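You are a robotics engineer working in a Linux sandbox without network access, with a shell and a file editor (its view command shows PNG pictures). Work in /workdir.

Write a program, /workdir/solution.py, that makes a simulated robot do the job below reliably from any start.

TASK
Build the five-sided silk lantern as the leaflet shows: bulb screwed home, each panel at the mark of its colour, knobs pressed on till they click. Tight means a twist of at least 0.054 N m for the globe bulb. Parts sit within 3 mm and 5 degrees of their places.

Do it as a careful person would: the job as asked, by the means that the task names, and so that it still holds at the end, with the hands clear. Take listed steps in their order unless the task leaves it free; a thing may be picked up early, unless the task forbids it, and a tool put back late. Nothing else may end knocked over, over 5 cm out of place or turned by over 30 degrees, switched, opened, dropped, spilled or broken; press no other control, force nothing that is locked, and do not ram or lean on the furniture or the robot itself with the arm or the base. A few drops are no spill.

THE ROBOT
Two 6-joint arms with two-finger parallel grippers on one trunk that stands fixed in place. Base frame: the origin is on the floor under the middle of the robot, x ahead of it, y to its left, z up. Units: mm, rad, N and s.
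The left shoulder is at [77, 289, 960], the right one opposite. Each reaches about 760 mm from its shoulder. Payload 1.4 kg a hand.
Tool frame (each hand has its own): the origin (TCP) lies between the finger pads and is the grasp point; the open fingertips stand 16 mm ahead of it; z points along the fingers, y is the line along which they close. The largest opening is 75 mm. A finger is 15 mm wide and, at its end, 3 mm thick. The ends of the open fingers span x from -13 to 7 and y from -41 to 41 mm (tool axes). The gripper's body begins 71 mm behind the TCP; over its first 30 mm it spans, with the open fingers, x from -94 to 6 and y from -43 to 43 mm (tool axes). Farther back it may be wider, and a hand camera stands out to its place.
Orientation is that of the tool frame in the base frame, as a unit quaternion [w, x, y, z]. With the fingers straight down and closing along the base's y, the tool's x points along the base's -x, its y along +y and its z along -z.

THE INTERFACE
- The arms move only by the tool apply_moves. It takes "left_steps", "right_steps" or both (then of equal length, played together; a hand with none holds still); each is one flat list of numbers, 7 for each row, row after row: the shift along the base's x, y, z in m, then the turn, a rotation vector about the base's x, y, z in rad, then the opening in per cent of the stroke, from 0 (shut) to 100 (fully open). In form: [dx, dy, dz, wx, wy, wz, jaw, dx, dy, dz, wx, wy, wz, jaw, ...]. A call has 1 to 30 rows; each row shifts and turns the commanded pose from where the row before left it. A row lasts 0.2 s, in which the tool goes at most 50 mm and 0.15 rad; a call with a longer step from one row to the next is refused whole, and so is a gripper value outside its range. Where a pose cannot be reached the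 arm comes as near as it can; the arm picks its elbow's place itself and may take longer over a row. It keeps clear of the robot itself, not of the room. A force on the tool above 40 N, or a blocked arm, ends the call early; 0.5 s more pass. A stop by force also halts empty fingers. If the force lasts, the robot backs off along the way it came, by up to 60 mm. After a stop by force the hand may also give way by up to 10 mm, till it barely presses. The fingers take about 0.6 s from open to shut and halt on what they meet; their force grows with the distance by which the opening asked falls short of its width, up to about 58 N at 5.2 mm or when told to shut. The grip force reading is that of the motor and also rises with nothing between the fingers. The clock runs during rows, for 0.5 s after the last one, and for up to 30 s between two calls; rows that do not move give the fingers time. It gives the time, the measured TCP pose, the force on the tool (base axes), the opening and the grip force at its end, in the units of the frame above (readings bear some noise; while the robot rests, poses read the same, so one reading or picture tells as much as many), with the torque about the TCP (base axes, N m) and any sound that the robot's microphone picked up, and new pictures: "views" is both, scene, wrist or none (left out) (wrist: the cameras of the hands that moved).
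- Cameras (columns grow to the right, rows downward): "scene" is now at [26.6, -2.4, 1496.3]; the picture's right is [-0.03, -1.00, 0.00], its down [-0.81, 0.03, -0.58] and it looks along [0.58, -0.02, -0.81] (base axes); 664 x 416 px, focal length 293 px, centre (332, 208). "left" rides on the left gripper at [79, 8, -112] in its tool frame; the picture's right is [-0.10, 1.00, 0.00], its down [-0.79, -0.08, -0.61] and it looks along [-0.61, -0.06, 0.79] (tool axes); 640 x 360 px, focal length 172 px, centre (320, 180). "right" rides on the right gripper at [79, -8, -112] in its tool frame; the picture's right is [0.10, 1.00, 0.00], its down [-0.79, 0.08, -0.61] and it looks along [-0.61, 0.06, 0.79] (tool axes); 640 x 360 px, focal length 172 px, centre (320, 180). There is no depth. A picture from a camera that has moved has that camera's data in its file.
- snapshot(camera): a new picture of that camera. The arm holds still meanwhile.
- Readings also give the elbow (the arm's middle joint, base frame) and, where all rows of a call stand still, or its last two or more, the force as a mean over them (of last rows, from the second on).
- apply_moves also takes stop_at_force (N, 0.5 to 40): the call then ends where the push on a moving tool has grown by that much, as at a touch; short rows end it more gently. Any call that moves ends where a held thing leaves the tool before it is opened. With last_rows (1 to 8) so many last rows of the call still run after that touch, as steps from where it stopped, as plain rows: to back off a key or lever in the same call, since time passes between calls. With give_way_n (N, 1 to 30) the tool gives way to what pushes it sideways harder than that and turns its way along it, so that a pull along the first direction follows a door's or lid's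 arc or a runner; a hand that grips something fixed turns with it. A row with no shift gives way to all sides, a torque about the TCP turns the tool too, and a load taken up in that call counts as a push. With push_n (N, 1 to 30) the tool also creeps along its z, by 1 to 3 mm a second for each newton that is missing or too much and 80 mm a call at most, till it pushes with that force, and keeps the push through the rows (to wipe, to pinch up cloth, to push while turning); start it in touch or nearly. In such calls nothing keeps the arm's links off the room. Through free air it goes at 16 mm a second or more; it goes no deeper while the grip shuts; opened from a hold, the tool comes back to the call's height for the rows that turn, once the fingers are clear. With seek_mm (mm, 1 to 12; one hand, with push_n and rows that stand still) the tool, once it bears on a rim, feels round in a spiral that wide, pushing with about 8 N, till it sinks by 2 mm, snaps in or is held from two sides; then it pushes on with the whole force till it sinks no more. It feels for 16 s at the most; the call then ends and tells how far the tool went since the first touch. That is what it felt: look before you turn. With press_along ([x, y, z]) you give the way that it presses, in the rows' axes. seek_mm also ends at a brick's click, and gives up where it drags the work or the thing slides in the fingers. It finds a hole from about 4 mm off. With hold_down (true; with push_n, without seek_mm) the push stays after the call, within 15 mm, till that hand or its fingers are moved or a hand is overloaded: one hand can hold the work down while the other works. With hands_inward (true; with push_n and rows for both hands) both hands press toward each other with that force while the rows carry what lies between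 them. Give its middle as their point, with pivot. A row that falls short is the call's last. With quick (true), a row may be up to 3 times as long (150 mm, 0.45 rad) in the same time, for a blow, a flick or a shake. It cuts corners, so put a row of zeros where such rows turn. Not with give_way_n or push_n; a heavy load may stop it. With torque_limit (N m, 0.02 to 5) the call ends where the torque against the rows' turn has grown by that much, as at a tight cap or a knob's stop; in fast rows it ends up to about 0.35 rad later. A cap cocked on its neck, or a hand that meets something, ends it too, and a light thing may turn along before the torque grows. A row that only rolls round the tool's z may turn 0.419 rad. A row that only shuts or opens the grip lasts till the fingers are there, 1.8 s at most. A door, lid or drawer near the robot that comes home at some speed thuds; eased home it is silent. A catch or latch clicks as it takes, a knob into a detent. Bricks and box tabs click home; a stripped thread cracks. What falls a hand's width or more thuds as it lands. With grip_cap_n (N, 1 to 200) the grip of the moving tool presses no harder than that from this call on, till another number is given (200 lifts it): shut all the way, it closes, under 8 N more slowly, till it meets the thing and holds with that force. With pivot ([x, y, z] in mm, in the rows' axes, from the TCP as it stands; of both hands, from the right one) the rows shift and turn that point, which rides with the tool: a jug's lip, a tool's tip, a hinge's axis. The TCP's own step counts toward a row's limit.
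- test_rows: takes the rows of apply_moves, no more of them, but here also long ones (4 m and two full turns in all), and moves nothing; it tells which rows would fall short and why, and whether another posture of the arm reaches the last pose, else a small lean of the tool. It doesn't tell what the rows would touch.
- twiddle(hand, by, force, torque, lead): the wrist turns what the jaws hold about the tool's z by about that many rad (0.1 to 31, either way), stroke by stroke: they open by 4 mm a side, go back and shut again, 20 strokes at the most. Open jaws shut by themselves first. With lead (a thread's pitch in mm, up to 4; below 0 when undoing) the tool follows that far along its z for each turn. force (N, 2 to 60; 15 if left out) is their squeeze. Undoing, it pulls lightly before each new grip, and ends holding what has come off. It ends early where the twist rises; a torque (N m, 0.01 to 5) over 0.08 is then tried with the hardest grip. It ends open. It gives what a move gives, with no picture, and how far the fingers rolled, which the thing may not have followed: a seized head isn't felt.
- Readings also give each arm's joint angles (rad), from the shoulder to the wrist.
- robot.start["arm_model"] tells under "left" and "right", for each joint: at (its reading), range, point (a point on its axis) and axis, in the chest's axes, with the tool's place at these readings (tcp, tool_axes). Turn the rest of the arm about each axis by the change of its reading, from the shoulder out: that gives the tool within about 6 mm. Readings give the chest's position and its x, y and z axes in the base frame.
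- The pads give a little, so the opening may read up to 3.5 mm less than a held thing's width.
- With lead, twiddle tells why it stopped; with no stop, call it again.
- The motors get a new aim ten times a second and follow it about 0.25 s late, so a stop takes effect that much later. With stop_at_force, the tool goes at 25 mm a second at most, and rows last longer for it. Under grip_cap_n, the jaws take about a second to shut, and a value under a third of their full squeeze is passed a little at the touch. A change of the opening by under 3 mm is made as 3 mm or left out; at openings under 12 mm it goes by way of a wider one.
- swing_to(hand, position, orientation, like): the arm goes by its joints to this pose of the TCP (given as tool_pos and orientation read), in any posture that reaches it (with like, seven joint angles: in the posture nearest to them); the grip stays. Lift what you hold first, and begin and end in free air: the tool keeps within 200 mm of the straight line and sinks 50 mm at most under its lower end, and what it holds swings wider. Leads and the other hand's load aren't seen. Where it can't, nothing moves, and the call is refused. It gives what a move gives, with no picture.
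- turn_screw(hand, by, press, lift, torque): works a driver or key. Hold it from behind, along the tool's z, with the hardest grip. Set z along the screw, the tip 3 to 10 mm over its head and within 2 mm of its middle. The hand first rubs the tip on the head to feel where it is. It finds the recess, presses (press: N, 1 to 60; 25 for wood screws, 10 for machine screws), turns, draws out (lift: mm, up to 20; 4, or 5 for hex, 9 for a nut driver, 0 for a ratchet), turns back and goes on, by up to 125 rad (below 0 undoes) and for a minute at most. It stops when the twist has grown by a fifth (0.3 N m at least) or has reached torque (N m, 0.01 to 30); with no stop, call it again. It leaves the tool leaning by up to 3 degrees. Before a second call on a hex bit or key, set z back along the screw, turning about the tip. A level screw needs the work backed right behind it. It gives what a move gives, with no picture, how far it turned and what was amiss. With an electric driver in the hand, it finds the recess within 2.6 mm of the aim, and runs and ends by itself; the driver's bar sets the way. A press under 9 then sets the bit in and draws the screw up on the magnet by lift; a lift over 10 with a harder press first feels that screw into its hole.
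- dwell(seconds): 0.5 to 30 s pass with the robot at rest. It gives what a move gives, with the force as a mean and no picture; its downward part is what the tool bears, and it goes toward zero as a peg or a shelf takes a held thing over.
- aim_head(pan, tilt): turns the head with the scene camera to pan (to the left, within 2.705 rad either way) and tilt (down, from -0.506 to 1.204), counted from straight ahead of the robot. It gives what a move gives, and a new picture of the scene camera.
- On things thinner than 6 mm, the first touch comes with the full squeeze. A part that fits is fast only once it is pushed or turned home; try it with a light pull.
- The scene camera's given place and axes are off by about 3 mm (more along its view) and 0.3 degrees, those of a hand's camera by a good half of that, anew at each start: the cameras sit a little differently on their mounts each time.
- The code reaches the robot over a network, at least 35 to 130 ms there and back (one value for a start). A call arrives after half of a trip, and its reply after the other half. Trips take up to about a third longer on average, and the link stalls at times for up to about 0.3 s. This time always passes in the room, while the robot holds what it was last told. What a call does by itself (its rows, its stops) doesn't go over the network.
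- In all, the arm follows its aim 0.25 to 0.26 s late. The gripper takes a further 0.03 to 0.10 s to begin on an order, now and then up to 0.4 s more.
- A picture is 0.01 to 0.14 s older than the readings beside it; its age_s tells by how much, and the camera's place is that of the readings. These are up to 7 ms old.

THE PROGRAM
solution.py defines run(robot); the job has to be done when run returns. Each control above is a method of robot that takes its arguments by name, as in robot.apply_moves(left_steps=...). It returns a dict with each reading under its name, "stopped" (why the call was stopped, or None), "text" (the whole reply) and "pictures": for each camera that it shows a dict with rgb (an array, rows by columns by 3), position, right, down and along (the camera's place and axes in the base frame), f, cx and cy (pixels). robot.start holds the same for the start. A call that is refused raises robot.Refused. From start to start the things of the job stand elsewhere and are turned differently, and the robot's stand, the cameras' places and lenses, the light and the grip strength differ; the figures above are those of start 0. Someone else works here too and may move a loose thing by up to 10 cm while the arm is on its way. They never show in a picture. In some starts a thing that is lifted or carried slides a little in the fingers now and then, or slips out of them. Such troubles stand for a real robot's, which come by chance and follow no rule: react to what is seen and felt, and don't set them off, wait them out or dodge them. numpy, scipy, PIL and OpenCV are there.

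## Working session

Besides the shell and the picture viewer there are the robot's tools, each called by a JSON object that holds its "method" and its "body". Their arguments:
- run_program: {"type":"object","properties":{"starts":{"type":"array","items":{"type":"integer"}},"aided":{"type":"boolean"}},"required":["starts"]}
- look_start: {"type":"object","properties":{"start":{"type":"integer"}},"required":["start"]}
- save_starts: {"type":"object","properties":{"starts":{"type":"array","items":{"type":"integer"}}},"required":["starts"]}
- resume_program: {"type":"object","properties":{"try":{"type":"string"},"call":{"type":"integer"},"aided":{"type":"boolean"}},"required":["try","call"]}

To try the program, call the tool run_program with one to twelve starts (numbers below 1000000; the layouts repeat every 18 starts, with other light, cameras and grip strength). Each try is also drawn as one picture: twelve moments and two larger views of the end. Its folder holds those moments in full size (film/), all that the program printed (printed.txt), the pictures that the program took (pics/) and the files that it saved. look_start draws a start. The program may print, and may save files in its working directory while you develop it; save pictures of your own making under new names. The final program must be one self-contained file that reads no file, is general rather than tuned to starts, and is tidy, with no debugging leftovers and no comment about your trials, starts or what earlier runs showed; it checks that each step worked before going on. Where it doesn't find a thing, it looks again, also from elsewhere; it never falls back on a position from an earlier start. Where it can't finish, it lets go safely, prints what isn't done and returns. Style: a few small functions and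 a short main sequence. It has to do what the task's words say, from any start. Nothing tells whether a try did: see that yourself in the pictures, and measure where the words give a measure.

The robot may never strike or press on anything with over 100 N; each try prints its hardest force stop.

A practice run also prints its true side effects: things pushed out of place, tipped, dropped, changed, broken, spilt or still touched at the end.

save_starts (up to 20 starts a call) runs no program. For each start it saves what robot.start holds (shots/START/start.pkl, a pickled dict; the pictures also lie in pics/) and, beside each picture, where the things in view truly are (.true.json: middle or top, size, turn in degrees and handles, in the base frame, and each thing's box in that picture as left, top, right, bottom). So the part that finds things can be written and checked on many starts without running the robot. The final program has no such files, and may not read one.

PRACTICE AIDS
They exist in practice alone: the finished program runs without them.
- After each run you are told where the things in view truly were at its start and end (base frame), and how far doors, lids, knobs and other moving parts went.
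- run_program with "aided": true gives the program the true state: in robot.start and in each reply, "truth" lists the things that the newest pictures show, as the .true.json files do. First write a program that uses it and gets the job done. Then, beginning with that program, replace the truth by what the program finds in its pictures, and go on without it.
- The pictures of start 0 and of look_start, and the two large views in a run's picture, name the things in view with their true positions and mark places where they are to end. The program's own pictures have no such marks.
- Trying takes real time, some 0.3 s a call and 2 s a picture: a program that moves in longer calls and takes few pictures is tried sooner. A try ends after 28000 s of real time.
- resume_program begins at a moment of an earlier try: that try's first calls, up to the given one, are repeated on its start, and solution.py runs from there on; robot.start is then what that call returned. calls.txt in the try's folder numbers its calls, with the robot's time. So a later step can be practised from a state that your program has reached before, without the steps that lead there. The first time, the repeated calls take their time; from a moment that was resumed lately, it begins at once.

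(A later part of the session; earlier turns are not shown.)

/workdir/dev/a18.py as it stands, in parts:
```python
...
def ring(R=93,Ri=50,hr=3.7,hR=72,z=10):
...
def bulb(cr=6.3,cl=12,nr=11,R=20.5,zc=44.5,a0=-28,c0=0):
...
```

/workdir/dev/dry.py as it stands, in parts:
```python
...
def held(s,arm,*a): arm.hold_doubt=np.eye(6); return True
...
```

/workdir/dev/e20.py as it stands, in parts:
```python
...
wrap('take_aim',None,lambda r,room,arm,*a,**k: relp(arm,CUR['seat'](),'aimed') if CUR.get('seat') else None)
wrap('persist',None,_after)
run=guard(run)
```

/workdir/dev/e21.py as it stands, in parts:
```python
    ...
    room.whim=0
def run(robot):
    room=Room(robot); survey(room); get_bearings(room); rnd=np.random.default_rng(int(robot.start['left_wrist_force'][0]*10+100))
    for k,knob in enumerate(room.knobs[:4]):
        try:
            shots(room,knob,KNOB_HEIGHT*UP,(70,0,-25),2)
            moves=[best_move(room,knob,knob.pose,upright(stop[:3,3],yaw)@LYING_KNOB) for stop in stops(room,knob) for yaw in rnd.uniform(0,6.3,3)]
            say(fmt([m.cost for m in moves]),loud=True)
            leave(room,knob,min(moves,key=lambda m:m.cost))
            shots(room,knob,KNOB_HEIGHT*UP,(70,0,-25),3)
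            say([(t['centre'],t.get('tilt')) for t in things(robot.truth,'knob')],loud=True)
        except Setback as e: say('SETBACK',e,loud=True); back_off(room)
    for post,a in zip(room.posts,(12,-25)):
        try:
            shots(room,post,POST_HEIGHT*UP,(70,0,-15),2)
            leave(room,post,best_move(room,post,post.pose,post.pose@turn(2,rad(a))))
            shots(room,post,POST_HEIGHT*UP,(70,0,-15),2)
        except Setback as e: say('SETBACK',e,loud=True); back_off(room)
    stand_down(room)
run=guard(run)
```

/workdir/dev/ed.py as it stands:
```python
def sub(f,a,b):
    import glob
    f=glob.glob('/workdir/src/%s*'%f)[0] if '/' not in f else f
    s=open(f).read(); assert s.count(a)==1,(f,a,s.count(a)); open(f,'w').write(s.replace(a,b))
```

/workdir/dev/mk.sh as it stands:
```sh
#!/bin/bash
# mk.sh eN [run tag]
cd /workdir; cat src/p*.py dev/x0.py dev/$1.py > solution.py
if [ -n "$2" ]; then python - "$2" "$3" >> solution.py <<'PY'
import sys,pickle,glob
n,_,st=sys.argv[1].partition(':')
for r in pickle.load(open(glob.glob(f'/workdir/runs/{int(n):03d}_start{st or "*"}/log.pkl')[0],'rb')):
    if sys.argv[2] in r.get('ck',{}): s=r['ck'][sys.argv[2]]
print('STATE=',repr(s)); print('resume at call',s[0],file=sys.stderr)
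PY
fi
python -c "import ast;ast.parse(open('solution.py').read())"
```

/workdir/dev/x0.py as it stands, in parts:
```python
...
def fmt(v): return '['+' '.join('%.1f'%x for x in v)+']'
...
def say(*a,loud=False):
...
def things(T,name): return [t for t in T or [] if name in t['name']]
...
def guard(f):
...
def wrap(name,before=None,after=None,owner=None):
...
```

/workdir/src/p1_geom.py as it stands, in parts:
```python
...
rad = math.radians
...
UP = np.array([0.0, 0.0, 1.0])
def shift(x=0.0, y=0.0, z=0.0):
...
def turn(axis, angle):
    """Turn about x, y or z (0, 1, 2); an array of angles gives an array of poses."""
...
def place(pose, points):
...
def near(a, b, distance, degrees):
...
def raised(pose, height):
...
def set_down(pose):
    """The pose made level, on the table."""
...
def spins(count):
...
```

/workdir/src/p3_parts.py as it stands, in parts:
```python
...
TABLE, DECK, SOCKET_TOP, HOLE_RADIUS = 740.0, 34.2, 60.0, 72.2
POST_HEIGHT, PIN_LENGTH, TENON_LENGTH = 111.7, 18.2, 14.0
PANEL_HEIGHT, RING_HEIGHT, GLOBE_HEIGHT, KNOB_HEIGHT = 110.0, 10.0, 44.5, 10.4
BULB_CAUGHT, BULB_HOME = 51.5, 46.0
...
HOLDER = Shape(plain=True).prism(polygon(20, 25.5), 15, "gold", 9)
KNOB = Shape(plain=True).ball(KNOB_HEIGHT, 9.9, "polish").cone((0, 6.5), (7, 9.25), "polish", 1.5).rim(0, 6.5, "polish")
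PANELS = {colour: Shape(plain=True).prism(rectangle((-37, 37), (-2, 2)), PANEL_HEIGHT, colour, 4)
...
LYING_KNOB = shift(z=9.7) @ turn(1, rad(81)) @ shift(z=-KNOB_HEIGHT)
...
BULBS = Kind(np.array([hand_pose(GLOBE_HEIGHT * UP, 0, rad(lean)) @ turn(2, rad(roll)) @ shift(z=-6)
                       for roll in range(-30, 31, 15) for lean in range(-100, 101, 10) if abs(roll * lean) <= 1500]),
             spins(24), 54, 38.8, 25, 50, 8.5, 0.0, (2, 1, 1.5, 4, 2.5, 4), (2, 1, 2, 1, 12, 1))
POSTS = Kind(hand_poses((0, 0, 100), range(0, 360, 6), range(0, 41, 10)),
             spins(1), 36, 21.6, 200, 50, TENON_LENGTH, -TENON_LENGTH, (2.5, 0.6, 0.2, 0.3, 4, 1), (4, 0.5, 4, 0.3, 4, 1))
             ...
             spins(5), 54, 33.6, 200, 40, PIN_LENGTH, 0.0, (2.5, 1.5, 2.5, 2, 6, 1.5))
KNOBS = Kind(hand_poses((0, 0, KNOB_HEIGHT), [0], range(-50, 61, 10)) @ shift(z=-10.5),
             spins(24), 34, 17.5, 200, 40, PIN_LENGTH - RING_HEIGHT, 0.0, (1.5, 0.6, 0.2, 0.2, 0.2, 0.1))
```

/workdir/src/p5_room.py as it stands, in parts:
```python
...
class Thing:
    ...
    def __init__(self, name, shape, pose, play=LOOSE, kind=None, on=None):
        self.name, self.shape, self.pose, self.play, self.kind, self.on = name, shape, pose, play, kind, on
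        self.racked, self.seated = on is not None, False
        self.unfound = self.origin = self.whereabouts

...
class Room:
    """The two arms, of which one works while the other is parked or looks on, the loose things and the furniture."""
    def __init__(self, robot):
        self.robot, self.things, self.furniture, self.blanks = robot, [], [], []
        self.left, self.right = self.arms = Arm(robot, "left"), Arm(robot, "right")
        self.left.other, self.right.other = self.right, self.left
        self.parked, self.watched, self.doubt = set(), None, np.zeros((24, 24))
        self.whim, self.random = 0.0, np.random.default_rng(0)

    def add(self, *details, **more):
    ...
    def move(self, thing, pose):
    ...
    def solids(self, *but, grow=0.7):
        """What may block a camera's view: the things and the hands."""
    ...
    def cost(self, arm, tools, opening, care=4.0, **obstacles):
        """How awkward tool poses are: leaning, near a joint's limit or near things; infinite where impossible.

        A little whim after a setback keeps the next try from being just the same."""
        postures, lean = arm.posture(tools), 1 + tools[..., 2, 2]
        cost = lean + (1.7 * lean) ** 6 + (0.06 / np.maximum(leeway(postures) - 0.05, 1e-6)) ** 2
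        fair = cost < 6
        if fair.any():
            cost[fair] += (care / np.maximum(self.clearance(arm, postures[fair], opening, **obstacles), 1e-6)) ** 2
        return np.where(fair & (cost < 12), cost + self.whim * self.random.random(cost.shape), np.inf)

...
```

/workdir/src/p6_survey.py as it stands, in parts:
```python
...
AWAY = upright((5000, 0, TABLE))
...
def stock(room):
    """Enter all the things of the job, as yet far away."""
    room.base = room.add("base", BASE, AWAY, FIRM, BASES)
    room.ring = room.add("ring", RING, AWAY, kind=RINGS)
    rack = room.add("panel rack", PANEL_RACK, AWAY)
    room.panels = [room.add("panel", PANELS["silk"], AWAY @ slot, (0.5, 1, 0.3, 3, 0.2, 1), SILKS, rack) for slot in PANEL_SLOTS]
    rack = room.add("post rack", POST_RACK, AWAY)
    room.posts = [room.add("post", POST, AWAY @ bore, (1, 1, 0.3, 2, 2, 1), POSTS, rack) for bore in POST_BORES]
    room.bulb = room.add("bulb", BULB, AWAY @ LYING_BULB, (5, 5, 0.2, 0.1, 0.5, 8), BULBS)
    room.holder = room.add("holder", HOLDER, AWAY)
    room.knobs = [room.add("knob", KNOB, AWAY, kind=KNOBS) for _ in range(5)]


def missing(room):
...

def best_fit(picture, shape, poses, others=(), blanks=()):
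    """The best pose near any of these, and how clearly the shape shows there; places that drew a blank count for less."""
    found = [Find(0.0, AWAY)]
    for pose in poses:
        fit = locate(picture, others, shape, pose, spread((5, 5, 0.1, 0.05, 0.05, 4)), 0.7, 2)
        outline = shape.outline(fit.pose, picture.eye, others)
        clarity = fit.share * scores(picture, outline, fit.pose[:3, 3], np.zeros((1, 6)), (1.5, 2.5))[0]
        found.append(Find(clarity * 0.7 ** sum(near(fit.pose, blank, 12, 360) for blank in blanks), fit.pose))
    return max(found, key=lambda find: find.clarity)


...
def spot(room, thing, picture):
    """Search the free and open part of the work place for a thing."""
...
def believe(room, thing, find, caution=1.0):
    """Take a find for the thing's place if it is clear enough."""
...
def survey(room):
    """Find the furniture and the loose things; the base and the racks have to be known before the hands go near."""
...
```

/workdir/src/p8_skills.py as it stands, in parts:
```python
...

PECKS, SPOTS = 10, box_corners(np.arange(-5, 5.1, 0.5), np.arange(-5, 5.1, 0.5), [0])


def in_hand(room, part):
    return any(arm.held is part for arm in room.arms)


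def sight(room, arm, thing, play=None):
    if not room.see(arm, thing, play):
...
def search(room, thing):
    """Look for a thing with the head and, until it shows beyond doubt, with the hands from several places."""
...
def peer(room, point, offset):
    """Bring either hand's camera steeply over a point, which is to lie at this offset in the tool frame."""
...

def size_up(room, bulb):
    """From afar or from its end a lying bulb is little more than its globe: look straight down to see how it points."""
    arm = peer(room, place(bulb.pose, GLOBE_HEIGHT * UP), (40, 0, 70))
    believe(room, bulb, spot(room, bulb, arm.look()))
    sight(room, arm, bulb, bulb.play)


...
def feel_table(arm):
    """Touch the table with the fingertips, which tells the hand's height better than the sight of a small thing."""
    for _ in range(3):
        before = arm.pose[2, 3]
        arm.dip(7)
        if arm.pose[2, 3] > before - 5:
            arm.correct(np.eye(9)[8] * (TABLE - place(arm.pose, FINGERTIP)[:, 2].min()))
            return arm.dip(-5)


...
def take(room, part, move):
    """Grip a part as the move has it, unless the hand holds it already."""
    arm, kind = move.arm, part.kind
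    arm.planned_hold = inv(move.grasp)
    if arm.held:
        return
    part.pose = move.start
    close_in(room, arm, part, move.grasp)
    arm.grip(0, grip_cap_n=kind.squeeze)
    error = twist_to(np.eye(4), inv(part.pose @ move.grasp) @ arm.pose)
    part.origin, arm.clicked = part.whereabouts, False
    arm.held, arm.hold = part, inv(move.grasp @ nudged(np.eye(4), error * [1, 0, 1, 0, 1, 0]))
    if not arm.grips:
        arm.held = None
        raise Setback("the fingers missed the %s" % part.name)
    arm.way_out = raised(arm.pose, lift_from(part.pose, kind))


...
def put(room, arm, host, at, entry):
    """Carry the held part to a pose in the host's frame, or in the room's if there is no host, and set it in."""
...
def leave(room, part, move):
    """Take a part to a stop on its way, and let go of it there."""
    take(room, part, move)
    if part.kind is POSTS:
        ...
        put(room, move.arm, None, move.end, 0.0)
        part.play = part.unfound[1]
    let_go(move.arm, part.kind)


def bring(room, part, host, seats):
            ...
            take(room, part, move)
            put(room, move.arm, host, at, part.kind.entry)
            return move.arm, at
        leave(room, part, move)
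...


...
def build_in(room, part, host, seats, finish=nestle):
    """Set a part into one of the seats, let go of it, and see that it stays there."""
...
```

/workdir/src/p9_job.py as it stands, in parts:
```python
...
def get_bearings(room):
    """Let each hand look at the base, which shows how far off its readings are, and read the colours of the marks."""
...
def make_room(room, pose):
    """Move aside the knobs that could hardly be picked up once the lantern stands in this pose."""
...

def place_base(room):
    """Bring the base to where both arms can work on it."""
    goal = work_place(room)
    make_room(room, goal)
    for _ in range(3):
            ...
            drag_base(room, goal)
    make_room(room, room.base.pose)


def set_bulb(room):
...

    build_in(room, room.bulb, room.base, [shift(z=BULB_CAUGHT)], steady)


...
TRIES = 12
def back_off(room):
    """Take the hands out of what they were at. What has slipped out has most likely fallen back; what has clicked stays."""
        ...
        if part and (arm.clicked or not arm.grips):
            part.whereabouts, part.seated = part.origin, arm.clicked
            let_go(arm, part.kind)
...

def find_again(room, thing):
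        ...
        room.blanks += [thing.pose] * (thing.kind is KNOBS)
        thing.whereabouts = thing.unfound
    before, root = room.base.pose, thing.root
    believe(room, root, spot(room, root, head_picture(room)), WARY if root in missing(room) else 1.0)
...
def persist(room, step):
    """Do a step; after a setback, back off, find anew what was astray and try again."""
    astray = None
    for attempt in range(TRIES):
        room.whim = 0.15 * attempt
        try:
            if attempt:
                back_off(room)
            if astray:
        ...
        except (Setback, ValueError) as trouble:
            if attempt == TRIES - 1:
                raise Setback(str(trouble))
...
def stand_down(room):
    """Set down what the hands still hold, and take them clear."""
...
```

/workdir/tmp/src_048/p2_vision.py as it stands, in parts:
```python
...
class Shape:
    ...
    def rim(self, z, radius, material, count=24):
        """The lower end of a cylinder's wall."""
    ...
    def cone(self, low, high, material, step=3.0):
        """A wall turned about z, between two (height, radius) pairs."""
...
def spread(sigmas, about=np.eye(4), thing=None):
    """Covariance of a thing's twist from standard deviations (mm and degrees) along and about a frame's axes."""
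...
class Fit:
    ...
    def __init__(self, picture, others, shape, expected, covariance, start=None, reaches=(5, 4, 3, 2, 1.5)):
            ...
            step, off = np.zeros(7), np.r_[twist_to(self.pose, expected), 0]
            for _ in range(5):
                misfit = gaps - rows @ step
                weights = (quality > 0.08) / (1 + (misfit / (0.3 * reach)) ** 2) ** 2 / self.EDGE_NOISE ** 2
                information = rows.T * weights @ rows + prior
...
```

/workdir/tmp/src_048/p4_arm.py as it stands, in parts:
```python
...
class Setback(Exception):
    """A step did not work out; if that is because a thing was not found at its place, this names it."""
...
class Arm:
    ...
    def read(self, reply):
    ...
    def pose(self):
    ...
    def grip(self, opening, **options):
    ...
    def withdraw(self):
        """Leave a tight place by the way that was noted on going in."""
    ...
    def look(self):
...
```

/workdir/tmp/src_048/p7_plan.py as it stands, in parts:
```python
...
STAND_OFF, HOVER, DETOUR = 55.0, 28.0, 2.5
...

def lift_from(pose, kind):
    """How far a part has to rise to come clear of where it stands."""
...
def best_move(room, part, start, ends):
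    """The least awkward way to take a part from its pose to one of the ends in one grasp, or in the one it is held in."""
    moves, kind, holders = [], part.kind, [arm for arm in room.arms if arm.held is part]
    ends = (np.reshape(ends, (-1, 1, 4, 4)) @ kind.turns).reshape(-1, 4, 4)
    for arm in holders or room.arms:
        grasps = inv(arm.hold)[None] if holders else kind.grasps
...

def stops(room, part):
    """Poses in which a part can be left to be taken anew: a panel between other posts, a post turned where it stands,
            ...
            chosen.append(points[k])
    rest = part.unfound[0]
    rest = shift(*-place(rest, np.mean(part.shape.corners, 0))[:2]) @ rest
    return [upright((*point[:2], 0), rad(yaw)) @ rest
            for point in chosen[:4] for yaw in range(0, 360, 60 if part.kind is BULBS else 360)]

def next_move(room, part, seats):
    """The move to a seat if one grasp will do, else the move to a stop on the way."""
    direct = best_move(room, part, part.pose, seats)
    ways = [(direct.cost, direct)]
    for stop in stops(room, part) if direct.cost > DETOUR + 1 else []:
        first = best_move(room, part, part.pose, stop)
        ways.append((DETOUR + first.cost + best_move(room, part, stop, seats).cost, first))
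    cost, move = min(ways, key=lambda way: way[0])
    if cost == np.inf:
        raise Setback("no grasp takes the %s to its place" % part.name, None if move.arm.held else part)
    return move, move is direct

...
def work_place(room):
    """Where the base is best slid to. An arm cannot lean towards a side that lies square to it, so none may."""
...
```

```bash
cd /workdir/dev; cp -r ../src ../tmp/src_049; cat > t.py <<'E'
from ed import sub
sub('p3','GLOBE_HEIGHT, KNOB_HEIGHT = 110.0, 10.0, 44.5, 10.4','GLOBE_HEIGHT, KNOB_HEIGHT = 110.0, 10.0, 44.5, 10.2')
sub('p3','.ball(KNOB_HEIGHT, 9.9, "polish").cone((0, 6.5), (7, 9.25), "polish", 1.5).rim(0, 6.5, "polish")','.ball(KNOB_HEIGHT, 9.7, "polish").cone((0, 7.8), (4, 8.3), "polish", 1.5).rim(0, 7.8, "polish")')
sub('p3','range(-50, 61, 10)) @ shift(z=-10.5)','range(-130, 131, 10)) @ shift(z=-10.7)')
sub('p5','self.racked, self.seated = on is not None, False','self.racked, self.seated, self.tumbled = on is not None, False, kind is BULBS')
sub('p5','self.whim, self.random = 0.0, np.random.default_rng(0)','self.setbacks, self.random, self.placed = 0, np.random.default_rng(0), None')
sub('p5','cost + self.whim * self.random.random(cost.shape)','cost + 0.15 * self.setbacks * self.random.random(cost.shape)')
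sub('p5','A little whim after a setback keeps','A little chance after a setback keeps')
sub('p6','def best_fit(picture, shape, poses, others=(), blanks=()):','def best_fit(picture, shape, poses, others=(), blanks=(), play=(5, 5, 0.1, 0.05, 0.05, 4)):')
sub('p6','spread((5, 5, 0.1, 0.05, 0.05, 4)), 0.7, 2)','spread(play), 0.7, 2)')
sub('p6','room.add("knob", KNOB, AWAY, kind=KNOBS)','room.add("knob", KNOB, AWAY, (4, 4, 0.1, 0.05, 0.05, 6), KNOBS)')
sub('p7','''    moves, kind, holders = [], part.kind, [arm for arm in room.arms if arm.held is part]
''','''    moves, kind, holders = [], part.kind, [arm for arm in room.arms if arm.held is part and start is part.pose]
''')
sub('p7','for arm in holders or room.arms:','for arm in holders or [arm for arm in room.arms if arm.held in (None, part)]:')
sub('p7','def stops(room, part):','def stops(room, part, toppled=False):')
sub('p7','''    rest = part.unfound[0]
''','''    rest = AWAY @ LYING_KNOB if toppled else part.unfound[0]
''')
sub('p7','60 if part.kind is BULBS else 360','60 if rest[2, 2] < 0.9 else 360')
sub('p7','''    """The move to a seat if one grasp will do, else the move to a stop on the way."""
    direct = best_move(room, part, part.pose, seats)
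    ways = [(direct.cost, direct)]
    for stop in stops(room, part) if direct.cost > DETOUR + 1 else []:
''','''    """The move to a seat if one grasp will do, else the move to a stop on the way.

    A toppled knob is stood up on the table first, and a grasp that has failed time and again is given up."""
    toppled = part.kind is KNOBS and part.pose[2, 2] < 0.5
    seats = stops(room, part) if toppled else seats
    direct = best_move(room, part, part.pose, seats)
    ways = [(direct.cost + 10 * (in_hand(room, part) and room.setbacks % 4 == 3), direct)]
    for stop in stops(room, part, toppled) if ways[0][0] > DETOUR + 1 else []:
''')
sub('p7','return move, move is direct','return move, move is direct and not toppled')
sub('p8','''def in_hand(room, part):
    return any(arm.held is part for arm in room.arms)


''','')
sub('p7','''def lift_from(''','''def in_hand(room, part):
    return any(arm.held is part for arm in room.arms)


def lift_from(''')
sub('p8','''def size_up(room, bulb):
    """From afar or from its end a lying bulb is little more than its globe: look straight down to see how it points."""
    arm = peer(room, place(bulb.pose, GLOBE_HEIGHT * UP), (40, 0, 70))
    believe(room, bulb, spot(room, bulb, arm.look()))
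    sight(room, arm, bulb, bulb.play)
''','''def size_up(room, part):
    """From afar a bulb or a knob is little more than a ball: look straight down on it to see how it lies."""
    if part.kind is BULBS:
        arm = peer(room, place(part.pose, GLOBE_HEIGHT * UP), (40, 0, 70))
        believe(room, part, spot(room, part, arm.look()))
    else:
        ball = np.r_[place(part.pose, KNOB_HEIGHT * UP)[:2], TABLE + KNOB_HEIGHT]
        arm, poses = peer(room, ball, (70, 0, -25)), set_down(shift(*ball)) @ np.r_[spins(1), spins(12) @ LYING_KNOB]
        found = best_fit(arm.look(), KNOB, poses, room.solids(part), play=(6, 6, 3, 0.05, 0.05, 10)).pose
        part.pose = shift(*ball - place(found, KNOB_HEIGHT * UP)) @ found
    sight(room, arm, part, part.play)
''')
sub('p8','''        arm.held = None
        raise Setback("the fingers missed''','''        arm.held, part.tumbled = None, True
        raise Setback("the fingers missed''')
sub('p8','''        part.play = part.unfound[1]
''','''        part.play, part.tumbled = part.unfound[1], part.tumbled or room.setbacks > 0
''')
sub('p8','''    for _ in range(3):
        if part.kind is BULBS and not (part.on or in_hand(room, part)):
''','''    for _ in range(5):
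        if part.tumbled and (part.kind is BULBS or part.kind is KNOBS) and not (part.on or in_hand(room, part)):
''')
sub('p8','''            put(room, move.arm, host, at, part.kind.entry)
            return''','''            twist = FALLEN_POST[room.setbacks % 5] if part.tumbled and part.kind is POSTS else 0
            put(room, move.arm, host, at @ turn(2, rad(twist)), part.kind.entry)
            return''')
sub('p8','''np.arange(-5, 5.1, 0.5), [0])
''','''np.arange(-5, 5.1, 0.5), [0])
# A post that fell back into its bore may have turned there; its key is tried at these angles in turn.
FALLEN_POST = (-12, 0, 6, -6, 12)
''')
sub('p9','''    """Bring the base to where both arms can work on it."""
    goal = work_place(room)
''','''    """Bring the base to where both arms can work on it, unless it still stands there."""
    if room.placed is not None and near(room.base.pose, room.placed, 20, 5):
        return
    goal = work_place(room)
''')
sub('p9','''    make_room(room, room.base.pose)
''','''    make_room(room, room.base.pose)
    room.placed = room.base.pose
''')
sub('p9','''    build_in(room, room.bulb, room.base''','''    place_base(room)
    build_in(room, room.bulb, room.base''')
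sub('p9','part.whereabouts, part.seated = part.origin, arm.clicked','part.whereabouts, part.seated, part.tumbled = part.origin, arm.clicked, True')
sub('p9','thing.whereabouts = thing.unfound\n','thing.whereabouts, thing.tumbled = thing.unfound, True\n')
sub('p9','''    for attempt in range(TRIES):
        room.whim = 0.15 * attempt
        try:
            if attempt:
''','''    for room.setbacks in range(TRIES):
        try:
            if room.setbacks:
''')
sub('p9','if attempt == TRIES - 1:','if room.setbacks == TRIES - 1:')
E
python t.py; grep -n whim ../src/*.py *.py | head; cat a33.py
```

```text
e21.py:3:        room.whim=0.8*(j>0)
e21.py:9:    room.whim=0
t.py:6:sub('p5','self.whim, self.random = 0.0, np.random.default_rng(0)','self.setbacks, self.random, self.placed = 0, np.random.default_rng(0), None')
t.py:7:sub('p5','cost + self.whim * self.random.random(cost.shape)','cost + 0.15 * self.setbacks * self.random.random(cost.shape)')
t.py:8:sub('p5','A little whim after a setback keeps','A little chance after a setback keeps')
t.py:98:        room.whim = 0.15 * attempt
from util import *
import util
class Fake:
    Refused=Exception
    def __init__(s,f):
        s.L=pickle.load(open(f,'rb')); s.start=s.L[0]; s.r=next(r for r in s.L if r['call']=='aim_head')
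    def aim_head(s,**k): return s.r
def fake_room(f):
    room=Room(Fake(f)); room.parked={'left','right'}; return room
def saved_room(s):
    room=fake_room(f'/workdir/runs/021_start{s}/log.pkl'); d=pickle.load(open(f'/workdir/tmp/room{s}.pkl','rb')); room.leaflet=d['leaflet']; room.table=d['table']; room.furniture+=[Thing('leaflet',LEAFLET_STAND,room.leaflet),Thing("furniture", furniture_shape(), room.table)]; stock(room)
    for t,(n,P) in zip(room.things,d['things']):
        t.name,t.pose=n,P
        if n.endswith(' panel'): t.shape=PANELS[n.split()[0]]
    room.marks=d['marks']; return room
if __name__=='__main__':
  ims=[]; _bf=util.best_fit
  def bf(*a,**k):
    f=_bf(*a,**k); sh.append('%.2f'%(f[0])); return f
  util.best_fit=bf
  for s in map(int,sys.argv[2:]):
    room=fake_room(glob.glob(f'/workdir/runs/{int(sys.argv[1]):03d}_start{s}/log.pkl')[0]); t=time.time(); sh=[]; survey(room); T=room.robot.r['truth']
    room.leaflet=room.furniture[1].pose; pickle.dump(dict(leaflet=room.leaflet,table=room.table,things=[(t.name,t.pose) for t in room.things],marks=room.marks),open(f'/workdir/tmp/room{s}.pkl','wb'))
    out=[]
    for th in room.things:
        c={'base':[10.13,0,30],'ring':[0,0,5],'bulb':[0,0,32.5],'post':[0,0,58],'knob':[0,0,10]}.get(th.name,[0,0,55])
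        key=th.name.split()[0] if 'rack' not in th.name else 'xx'; tt=[x for x in T if key in x['name'] and (key!='bulb' or 'globe' in x['name'])]
        if tt and key not in('post','knob','ring'):
            d=min(np.linalg.norm(place(th.pose@r,np.array(c,float))[:2]-x['centre'][:2]) for x in tt for r in (spins(5) if key=='base' else spins(1))); out.append('%s%.0f'%(key[0:2],d))
    tb=truth_base([x for x in T if 'base' in x['name']][0]); k0=round((heading(tb[:3,0])-heading(room.base.pose[:3,0]))/FIFTH)
    print(s,' '.join(sh),'|',' '.join(out),''.join(room.marks[(k+k0)%5][0] for k in range(5)),'%.0fs'%(time.time()-t))
    p=Picture(room.robot.r['pictures']['scene']); c=p.pixels(place(room.leaflet,np.array([-180.,-200,0])))
    ims.append(overlay(p,[(th.shape,th.pose,room.solids(th)) for th in room.things],2,(c[0]-130,c[1]-70,c[0]+130,c[1]+90),rad=4))
  sheet(ims,3,'/workdir/tmp/a%s.png'%sys.argv[2])
```

```bash
cd /workdir/dev; cp e20.py e22.py; python - <<'E'
s=open('e22.py').read().replace("run=guard(run)\n","")
s+='''
_go=Room.go
def go(s,arm,pose,jaw=None):
    if arm.held and arm.held.name=='knob' and s.ring.seated and s.setbacks==0:
        CUR['kc']=CUR.get('kc',0)+1
        if CUR['kc'] in (2,4):
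            _go(s,arm,raised(arm.pose,60)); say('INJECT drop',fmt(arm.pose[:3,3]),loud=True); arm.grip(34); raise Setback('injected')
    _go(s,arm,pose,jaw)
Room.go=go
run=guard(run)
'''
open('e22.py','w').write(s)
E
./mk.sh e22; OMP_NUM_THREADS=1 python smoke.py 30; OMP_NUM_THREADS=1 python dry.py 3 | cut -c1-600
```

```text
smoke ok 34
3 bu:l0.7(30>40) screw:r0/80 po:r0.1(0>0) po:r0.2(10>10) po:r0.2(10>10) po:r0.2(10>10) po:r0.2(10>10) ye:r0.4(10>10) bl:r0.7(20>20) gr:r0.3(10>10) re:r0.3(10>10) pu:r0.3(10>10) ri:r0.2(10>10) kn:l1.3(20>20) kn:l0.7(10>10) kn:r0.5(0>0) kn:r1.2(20>20) kn:r0.7(10>10) calls 247 21s
```

{"method": "run_program", "body": {"starts": [1,4,13,29], "aided": true}}

```text
start 1: the program ran to its end; ended at 1036 s after 612 calls; force stops 0; side effects: none; picture: runs/050_start1/film.png
truly, at the start (base frame, mm): lantern base middle [378.0, -112.0, 770.0], turned 84.0 degrees; grooved post middle [456.0, -280.0, 816.0], turned 172.0 degrees; blue silk panel middle [306.0, -347.0, 801.0], turned 12.0 degrees; grooved post middle [449.0, -324.0, 816.0], turned 172.0 degrees; red silk panel middle [322.0, -422.0, 801.0], turned 12.0 degrees; grooved post middle [442.0, -369.0, 816.0], turned 172.0 degrees; yellow silk panel middle [299.0, -316.0, 801.0], turned 12.0 degrees; grooved post middle [436.0, -413.0, 816.0], turned 172.0 degrees; green silk panel middle [314.0, -387.0, 801.0], turned 12.0 degrees; grooved post middle [429.0, -458.0, 816.0], turned 172.0 degrees; purple silk panel middle [329.0, -453.0, 801.0], turned 12.0 degrees; five-sided crown ring middle [386.0, 137.0, 745.0], turned -102.0 degrees; globe bulb middle [391.0, 316.0, 756.0], turned 115.0 degrees; brass ball knob middle [189.0, -122.0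, 750.0], turned -76.0 degrees; brass ball knob middle [241.0, 152.0, 750.0], turned -52.0 degrees; brass ball knob middle [236.0, 61.0, 750.0], turned -118.0 degrees
truly, at the end (base frame, mm): lantern base middle [348.0, -103.0, 770.0], turned 77.0 degrees; grooved post middle [424.0, -77.0, 832.0], turned 23.0 degrees; blue silk panel middle [304.0, -129.0, 829.0], turned 114.0 degrees; grooved post middle [351.0, -34.0, 832.0], turned 94.0 degrees; red silk panel middle [362.0, -163.0, 829.0], turned 5.0 degrees; grooved post middle [405.0, -160.0, 832.0], turned -49.0 degrees; yellow silk panel middle [414.0, -119.0, 829.0], turned 77.0 degrees; grooved post middle [287.0, -89.0, 832.0], turned 167.0 degrees; green silk panel middle [388.0, -56.0, 829.0], turned -31.0 degrees; grooved post middle [320.0, -167.0, 832.0], turned -121.0 degrees; purple silk panel middle [319.0, -61.0, 829.0], turned 41.0 degrees; five-sided crown ring middle [363.0, -112.0, 890.0], turned -139.0 degrees; globe bulb middle [357.0, -105.0, 818.0], turned 74.0 degrees; brass ball knob middle [451.0, 23.0, 750.0], turned 76.0 degrees; brass ball knob middle [241.0, 152.0, 750.0], turned -52.0 degrees; brass ball knob middle [236.0, 61.0, 750.0], turned -118.0 degrees
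385   [apply_moves]  right hand out of reach, approached as far as the arm can: row 2 (row 2: the arm would meet the other arm; short by 5.0 mm and 0.0 rad)
Trying again, as the right arm was stopped: out of reach
388   [apply_moves]  right hand out of reach, approached as far as the arm can: row 1 (row 1: the arm would meet the other arm; short by 12.0 mm and 0.0 rad)
Trying again, as the right arm was stopped: out of reach
583   [apply_moves]  heard: snap
606 INJECT drop [233.4 195.8 858.6]
607   [apply_moves]  heard: thud
Trying again, as injected
Trying again, as no way for the left arm
Trying again, as no way for the left arm
Trying again, as no way for the left arm
Trying again, as no way for the left arm
Trying again, as no way for the left arm
Trying again, as no way for the left arm
Trying again, as no way for the left arm
Trying again, as no way for the left arm
Trying again, as no way for the left arm
Trying again, as no way for the left arm
Giving up, as no way for the left arm. Not done: pressing on the knobs.

start 4: the program ran to its end; ended at 1222 s after 723 calls; force stops 0; side effects: none; picture: runs/050_start4/film.png
truly, at the start (base frame, mm): lantern base middle [488.0, 45.0, 770.0], turned -84.0 degrees; grooved post middle [559.0, -179.0, 816.0], turned -177.0 degrees; blue silk panel middle [408.0, -182.0, 801.0], turned 27.0 degrees; grooved post middle [561.0, -224.0, 816.0], turned -177.0 degrees; red silk panel middle [443.0, -250.0, 801.0], turned 27.0 degrees; grooved post middle [563.0, -269.0, 816.0], turned -177.0 degrees; yellow silk panel middle [394.0, -154.0, 801.0], turned 27.0 degrees; grooved post middle [565.0, -314.0, 816.0], turned -177.0 degrees; green silk panel middle [427.0, -218.0, 801.0],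 turned 27.0 degrees; grooved post middle [567.0, -359.0, 816.0], turned -177.0 degrees; purple silk panel middle [458.0, -278.0, 801.0], turned 27.0 degrees; five-sided crown ring middle [523.0, 287.0, 745.0], turned 94.0 degrees; globe bulb middle [499.0, 422.0, 756.0], turned -120.0 degrees; brass ball knob middle [323.0, 63.0, 750.0], turned -137.0 degrees; brass ball knob middle [334.0, 126.0, 750.0], turned 153.0 degrees; brass ball knob middle [299.0, 185.0, 750.0], turned -99.0 degrees
truly, at the end (base frame, mm): lantern base middle [412.0, -8.0, 770.0], turned -59.0 degrees; grooved post middle [465.0, 24.0, 832.0], turned 31.0 degrees; blue silk panel middle [427.0, 40.0, 829.0], turned -23.0 degrees; grooved post middle [388.0, 57.0, 832.0], turned 105.0 degrees; red silk panel middle [359.0, 25.0, 829.0], turned 48.0 degrees; grooved post middle [458.0, -60.0, 832.0], turned -41.0 degrees; yellow silk panel middle [353.0, -43.0, 829.0], turned 121.0 degrees; grooved post middle [332.0, -7.0, 832.0], turned 175.0 degrees; green silk panel middle [416.0, -70.0, 829.0], turned 13.0 degrees; grooved post middle [375.0, -79.0, 832.0], turned -113.0 degrees; purple silk panel middle [461.0, -19.0, 829.0], turned 85.0 degrees; five-sided crown ring middle [395.0, -11.0, 890.0], turned 85.0 degrees; globe bulb middle [403.0, -13.0, 818.0], turned -164.0 degrees; brass ball knob middle [326.0, 262.0, 750.0], turned 29.0 degrees; brass ball knob middle [334.0, 126.0, 750.0], turned 153.0 degrees; brass ball knob middle [299.0, 185.0, 750.0], turned -99.0 degrees
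701   [apply_moves]  heard: snap
719 INJECT drop [402.5 377.5 867.0]
720   [apply_moves]  heard: thud
Trying again, as injected
Trying again, as no way for the left arm
Trying again, as no way for the left arm
Trying again, as no way for the left arm
Trying again, as no way for the left arm
Trying again, as no way for the left arm
Trying again, as no way for the left arm
Trying again, as no way for the left arm
Trying again, as no way for the left arm
Trying again, as no way for the left arm
Trying again, as no way for the left arm
Giving up, as no way for the left arm. Not done: pressing on the knobs.

start 13: the program ran to its end; ended at 904 s after 546 calls; force stops 0; side effects: none; picture: runs/050_start13/film.png
truly, at the start (base frame, mm): lantern base middle [329.0, -149.0, 770.0], turned 167.0 degrees; grooved post middle [411.0, -312.0, 816.0], turned -171.0 degrees; blue silk panel middle [292.0, -348.0, 801.0], turned -16.0 degrees; grooved post middle [418.0, -356.0, 816.0], turned -171.0 degrees; red silk panel middle [271.0, -422.0, 801.0], turned -16.0 degrees; grooved post middle [425.0, -401.0, 816.0], turned -171.0 degrees; yellow silk panel middle [301.0, -318.0, 801.0], turned -16.0 degrees; grooved post middle [432.0, -445.0, 816.0], turned -171.0 degrees; green silk panel middle [281.0, -388.0, 801.0], turned -16.0 degrees; grooved post middle [439.0, -490.0, 816.0], turned -171.0 degrees; purple silk panel middle [263.0, -452.0, 801.0], turned -16.0 degrees; five-sided crown ring middle [406.0, 133.0, 745.0], turned -104.0 degrees; globe bulb middle [308.0, 312.0, 756.0], turned 84.0 degrees; brass ball knob middle [275.0, 65.0, 750.0], turned -86.0 degrees; brass ball knob middle [258.0, 18.0, 750.0], turned 178.0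 degrees; brass ball knob middle [228.0, 93.0, 750.0], turned -87.0 degrees
truly, at the end (base frame, mm): lantern base middle [329.0, -147.0, 770.0], turned 168.0 degrees; grooved post middle [385.0, -89.0, 832.0], turned 42.0 degrees; blue silk panel middle [355.0, -191.0, 829.0], turned 25.0 degrees; grooved post middle [394.0, -173.0, 832.0], turned -30.0 degrees; red silk panel middle [389.0, -131.0, 829.0], turned 96.0 degrees; grooved post middle [302.0, -72.0, 832.0], turned 114.0 degrees; yellow silk panel middle [343.0, -81.0, 829.0], turned -12.0 degrees; grooved post middle [317.0, -208.0, 832.0], turned -102.0 degrees; green silk panel middle [280.0, -109.0, 829.0], turned 60.0 degrees; grooved post middle [260.0, -145.0, 832.0], turned -174.0 degrees; purple silk panel middle [289.0, -177.0, 829.0], turned -48.0 degrees; five-sided crown ring middle [339.0, -142.0, 890.0], turned -120.0 degrees; globe bulb middle [331.0, -137.0, 818.0], turned 58.0 degrees; brass ball knob middle [275.0, 65.0, 750.0], turned -86.0 degrees; brass ball knob middle [258.0, 18.0, 750.0], turned 178.0 degrees; brass ball knob middle [228.0, 93.0, 750.0], turned -87.0 degrees
519   [apply_moves]  heard: snap
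542 INJECT drop [243.6 137.1 865.6]
543   [apply_moves]  heard: thud
Trying again, as injected
Trying again, as no way for the left arm
Trying again, as no way for the left arm
Trying again, as no way for the left arm
Trying again, as no way for the left arm
Trying again, as no way for the left arm
Trying again, as no way for the left arm
Trying again, as no way for the left arm
Trying again, as no way for the left arm
Trying again, as no way for the left arm
Trying again, as no way for the left arm
Giving up, as no way for the left arm. Not done: pressing on the knobs.

start 29: the program ran to its end; ended at 1132 s after 710 calls; force stops 0; side effects: none; picture: runs/050_start29/film.png
truly, at the start (base frame, mm): lantern base middle [490.0, -120.0, 770.0], turned -90.0 degrees; grooved post middle [549.0, -274.0, 816.0], turned 176.0 degrees; blue silk panel middle [339.0, -306.0, 801.0], turned 7.0 degrees; grooved post middle [546.0, -319.0, 816.0], turned 176.0 degrees; red silk panel middle [348.0, -382.0, 801.0], turned 7.0 degrees; grooved post middle [542.0, -364.0, 816.0], turned 176.0 degrees; yellow silk panel middle [335.0, -275.0, 801.0], turned 7.0 degrees; grooved post middle [539.0, -408.0, 816.0], turned 176.0 degrees; green silk panel middle [344.0, -347.0, 801.0], turned 7.0 degrees; grooved post middle [535.0, -453.0, 816.0], turned 176.0 degrees; purple silk panel middle [352.0, -414.0, 801.0], turned 7.0 degrees; five-sided crown ring middle [502.0, 89.0, 745.0], turned 178.0 degrees; globe bulb middle [537.0, 308.0, 756.0], turned 112.0 degrees; brass ball knob middle [367.0, 10.0, 750.0], turned 1.0 degrees; brass ball knob middle [327.0, -55.0, 750.0], turned -90.0 degrees; brass ball knob middle [347.0, 77.0, 750.0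], turned 73.0 degrees
truly, at the end (base frame, mm): lantern base middle [413.0, -137.0, 770.0], turned -74.0 degrees; grooved post middle [472.0, -120.0, 832.0], turned 17.0 degrees; blue silk panel middle [438.0, -94.0, 829.0], turned -38.0 degrees; grooved post middle [405.0, -68.0, 832.0], turned 89.0 degrees; red silk panel middle [370.0, -92.0, 829.0], turned 35.0 degrees; grooved post middle [444.0, -200.0, 832.0], turned -55.0 degrees; yellow silk panel middle [347.0, -157.0, 829.0], turned 106.0 degrees; grooved post middle [335.0, -116.0, 832.0], turned 160.0 degrees; green silk panel middle [401.0, -198.0, 829.0], turned -2.0 degrees; grooved post middle [359.0, -197.0, 832.0], turned -127.0 degrees; purple silk panel middle [458.0, -160.0, 829.0], turned 70.0 degrees; five-sided crown ring middle [397.0, -147.0, 890.0], turned 142.0 degrees; globe bulb middle [403.0, -140.0, 818.0], turned 91.0 degrees; brass ball knob middle [367.0, 10.0, 750.0], turned 1.0 degrees; brass ball knob middle [337.0, 218.0, 750.0], turned 60.0 degrees; brass ball knob middle [347.0, 77.0, 750.0], turned 73.0 degrees
680   [apply_moves]  heard: snap
706 INJECT drop [335.3 221.7 863.8]
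707   [apply_moves]  heard: thud
Trying again, as injected
Trying again, as no way for the left arm
Trying again, as no way for the left arm
Trying again, as no way for the left arm
Trying again, as no way for the left arm
Trying again, as no way for the left arm
Trying again, as no way for the left arm
Trying again, as no way for the left arm
Trying again, as no way for the left arm
Trying again, as no way for the left arm
Trying again, as no way for the left arm
Giving up, as no way for the left arm. Not done: pressing on the knobs.
```

```bash
cd /workdir/dev; cat > t.py <<'E'
from ed import sub
sub('p8','(70, 0, -25)','(75, 0, -15)')
E
python t.py; grep -A3 -m1 NOWAY ../runs/050_start13/say.txt | cut -c1-250; python st.py 50; awk '$1>=350 && $1<=400' ../runs/050_start1/say.txt | cut -c1-200
```

```text
546 NOWAY [-38.2 -1.2 103.5 76.8 90.2 -39.1] [17.0 18.1 160.3 0.6 90.3 116.2] leeway 0.03 [43.9 -18.8]
546 SETBACK no way for the left arm ['set_knob', 'build_in', 'bring', 'size_up', 'peer', 'go', 'go', 'travel', 'travel']
546 NOWAY [-38.2 -1.2 103.5 76.8 90.2 -39.1] [17.0 18.1 160.3 0.6 90.3 116.2] leeway 0.03 [43.9 -18.8]
546 SETBACK no way for the left arm ['set_knob', 'build_in', 'bring', 'size_up', 'peer', 'go', 'go', 'travel', 'travel']
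1: kn buL1w po1 po1 po1 po1 po1 Y1 B3w!(the right arm was stopped: out of reach@385)!(the right arm was stopped: out of reach@388) G2 R1 P1 ri1 knL2 knL!(injected@607)!(no way for the left arm@609)!(no way for the left arm@609)!(no way for the left arm@609)!(no way for the left arm@609)!(no way for the left arm@609)!(no way for the left arm@609)!(no way for the left arm@609)!(no way for the left arm@609)!(no way for the left arm@609)!(no way for the left arm@609)!(FINAL no way for the left arm@609) | calls 610
4: knL buL buL1w po po1s po1 po1 po1 po1 Y1 B6ww G1 R1 P2 riL2 knL1 knL!(injected@720)!(no way for the left arm@722)!(no way for the left arm@722)!(no way for the left arm@722)!(no way for the left arm@722)!(no way for the left arm@722)!(no way for the left arm@722)!(no way for the left arm@722)!(no way for the left arm@722)!(no way for the left arm@722)!(no way for the left arm@722)!(FINAL no way for the left arm@722) | calls 723
13: buL1w po1 po1 po1 po1 po1 Y1 B1 G1 R1 P1 ri1 knL1 kn!(injected@543)!(no way for the left arm@546)!(no way for the left arm@546)!(no way for the left arm@546)!(no way for the left arm@546)!(no way for the left arm@546)!(no way for the left arm@546)!(no way for the left arm@546)!(no way for the left arm@546)!(no way for the left arm@546)!(no way for the left arm@546)!(FINAL no way for the left arm@546) | calls 546
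29: knL buL1w po po7ww po2 po1 po1 po1 Y1 B1 G1 R1 P2 riL2 knL1 knL!(injected@707)!(no way for the left arm@709)!(no way for the left arm@709)!(no way for the left arm@709)!(no way for the left arm@709)!(no way for the left arm@709)!(no way for the left arm@709)!(no way for the left arm@709)!(no way for the left arm@709)!(no way for the left arm@709)!(no way for the left arm@709)!(FINAL no way for the left arm@709) | calls 710
352     r see panel rack 305/0.81 [1.3 -0.6 0.4 -0.2 0.3 -0.1] 
352     r see blue panel 27/0.39 [-0.1 0.3 -0.0 0.0 0.0 0.1] BAD
355   gripped 3.0 [-1.3 0.0 -1.7 0.0 -0.4 0.0] F [0.5 -0.4 2.8]
358     r see base 728/0.74 [2.9 3.4 0.6 0.8 -0.3 -0.6] 
359    glide [0.8 1.4 117.2 0.5 -0.0 0.5] F [0.1 2.2 -0.4] o 3.0
360     r see base 583/0.65 [0.3 1.7 0.5 0.1 -0.1 0.2] 
360    aimed [-0.3 2.1 116.9 0.6 -0.0 0.2] F [0.1 2.2 -0.4] o 3.0
362    settle [0.0 -1.1 117.2 0.1 0.0 -0.2] F [-0.8 1.7 -0.1] o 3.0
363    dip [-1.4 1.0 116.4 0.8 0.4 -0.3] F [0.6 2.5 6.1] o 3.0
364    dip [-1.8 1.7 116.2 1.1 0.5 -0.3] F [0.7 1.3 6.5] o 3.0
365    dip [-1.8 2.3 114.4 1.0 0.6 -0.2] F [0.0 0.1 0.3] o 3.0
366    glide [-0.4 -0.1 119.5 -0.2 0.2 -0.1] F [0.2 -1.3 0.7] o 3.0
367     r see base 578/0.65 [-0.7 0.1 0.2 0.0 0.0 0.0] 
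367    aimed [-0.6 -0.6 119.3 -0.3 0.2 -0.1] F [0.2 -1.3 0.7] o 3.0
373    settle [1.1 -1.3 119.1 -0.4 -0.1 0.1] F [-0.4 -1.1 -0.2] o 3.0
374    dip [-1.3 5.2 113.3 1.7 0.5 -0.0] F [0.4 2.0 5.7] o 3.0
375    dip [-1.8 6.3 113.1 2.3 0.7 -0.0] F [0.6 1.7 6.2] o 3.0
377    dip [-1.5 5.8 115.4 1.5 0.6 0.1] F [-0.3 -0.7 -0.8] o 3.0
378    glide [0.3 -0.4 117.1 -0.2 0.1 0.0] F [-0.2 -2.5 0.6] o 3.0
379    glide [-1.0 18.9 132.8 -0.8 -0.1 0.0] F [0.3 -1.3 0.4] o 3.0
380   witness at [57.7 -222.3 45.1] lean 40
381     r see base 700/0.73 [0.3 -1.1 -0.6 -0.0 0.0 -0.1] 
382     l see base 377/0.68 [3.1 2.7 -2.2 -0.0 -0.1 -0.2] 
382     l held blue panel 80/0.95 [5.9 0.5 1.4 -0.0 1.3 0.0] 
382    aimed [-5.2 19.8 130.5 -0.8 1.1 0.2] F [0.1 -2.1 0.1] o 3.0
384    settle [1.2 22.7 130.3 -0.2 -0.3 -0.1] F [0.3 -0.5 -0.2] o 3.0
385   [apply_moves]  right hand out of reach, approached as far as the arm can: row 2 (row 2: the arm would meet the other arm; short by 5.0 mm and 0.0 rad)
385 SETBACK the right arm was stopped: out of reach ['set_panel', 'build_in', 'bring', 'put', 'enter', 'glide', 'follow', 'follow', 'play']
388   [apply_moves]  right hand out of reach, approached as far as the arm can: row 1 (row 1: the arm would meet the other arm; short by 12.0 mm and 0.0 rad)
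388 SETBACK the right arm was stopped: out of reach ['back_off', 'withdraw', 'glide', 'follow', 'follow', 'play']
389 HOLDING blue panel right cost 1.4 lean 11 11 [283.7 -142.8 898.0]
389   gripped 3.0 [-0.0 0.0 -0.0 0.0 -0.0 0.0] F [0.2 -0.2 -0.5]
389    aimed [0.6 20.5 124.0 0.7 0.1 0.1] F [-0.3 -0.1 -0.5] o 3.0
393     r see base 726/0.77 [1.1 -0.3 0.1 -0.0 -0.1 -0.0] 
393    aimed [1.1 22.6 131.9 -0.5 -0.3 0.2] F [-0.6 -0.2 -0.9] o 3.0
394    settle [0.5 21.9 132.2 -0.6 -0.1 0.1] F [0.3 0.4 -0.3] o 3.0
395    glide [0.9 2.0 115.7 0.5 0.2 0.1] F [1.7 2.4 -1.1] o 3.0
396     r see base 644/0.73 [-0.5 -0.4 -0.3 -0.1 0.1 0.1] 
396    aimed [0.9 1.7 115.9 0.4 0.2 0.0] F [1.7 2.4 -1.1] o 3.0
398    settle [-0.0 -1.5 116.6 0.1 -0.0 -0.0] F [-0.2 1.6 -1.0] o 3.0
399    dip [-0.6 0.5 108.9 1.6 0.3 -0.1] F [-0.3 1.0 -1.2] o 3.0
400    dip [-1.2 2.4 102.5 3.0 0.7 -0.1] F [0.3 0.7 0.5] o 3.0
```

```bash
cd /workdir/dev; python - <<'E'
s=open('e20.py').read().replace("run=guard(run)\n","").replace("wrap('persist',None,_after)","")
s+='''
def run(robot):
    room=Room(robot); survey(room); get_bearings(room)
    for k,knob in enumerate(room.knobs):
        def stand(room):
            if room.setbacks==0:
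                m=best_move(room,knob,knob.pose,knob.pose); take(room,knob,m); m.arm.withdraw()
                room.go(m.arm,raised(m.arm.pose,70+20*k)); say('INJECT',fmt(knob.pose[:3,3]),loud=True); m.arm.grip(34); raise Setback('injected')
            if knob in missing(room): search(room,knob)
            for _ in range(5):
                if not in_hand(room,knob):
                    size_up(room,knob); say('sized',fmt(place(knob.pose,KNOB_HEIGHT*UP)),fmt(knob.pose[:3,2]),[(t['centre'],t['tilt']) for t in things(robot.truth,'knob') if np.linalg.norm(t['centre']-knob.pose[:3,3])<35],loud=True)
                    if knob.pose[2,2]>.5: return
                leave(room,knob,next_move(room,knob,stops(room,knob))[0])
        try: persist(room,stand)
        except Setback as e: say('FAILED',e,loud=True); back_off(room)
    stand_down(room)
run=guard(run)
'''
open('e23.py','w').write(s)
E
./mk.sh e23; OMP_NUM_THREADS=1 python smoke.py 14
```

```text
smoke ok 16
```

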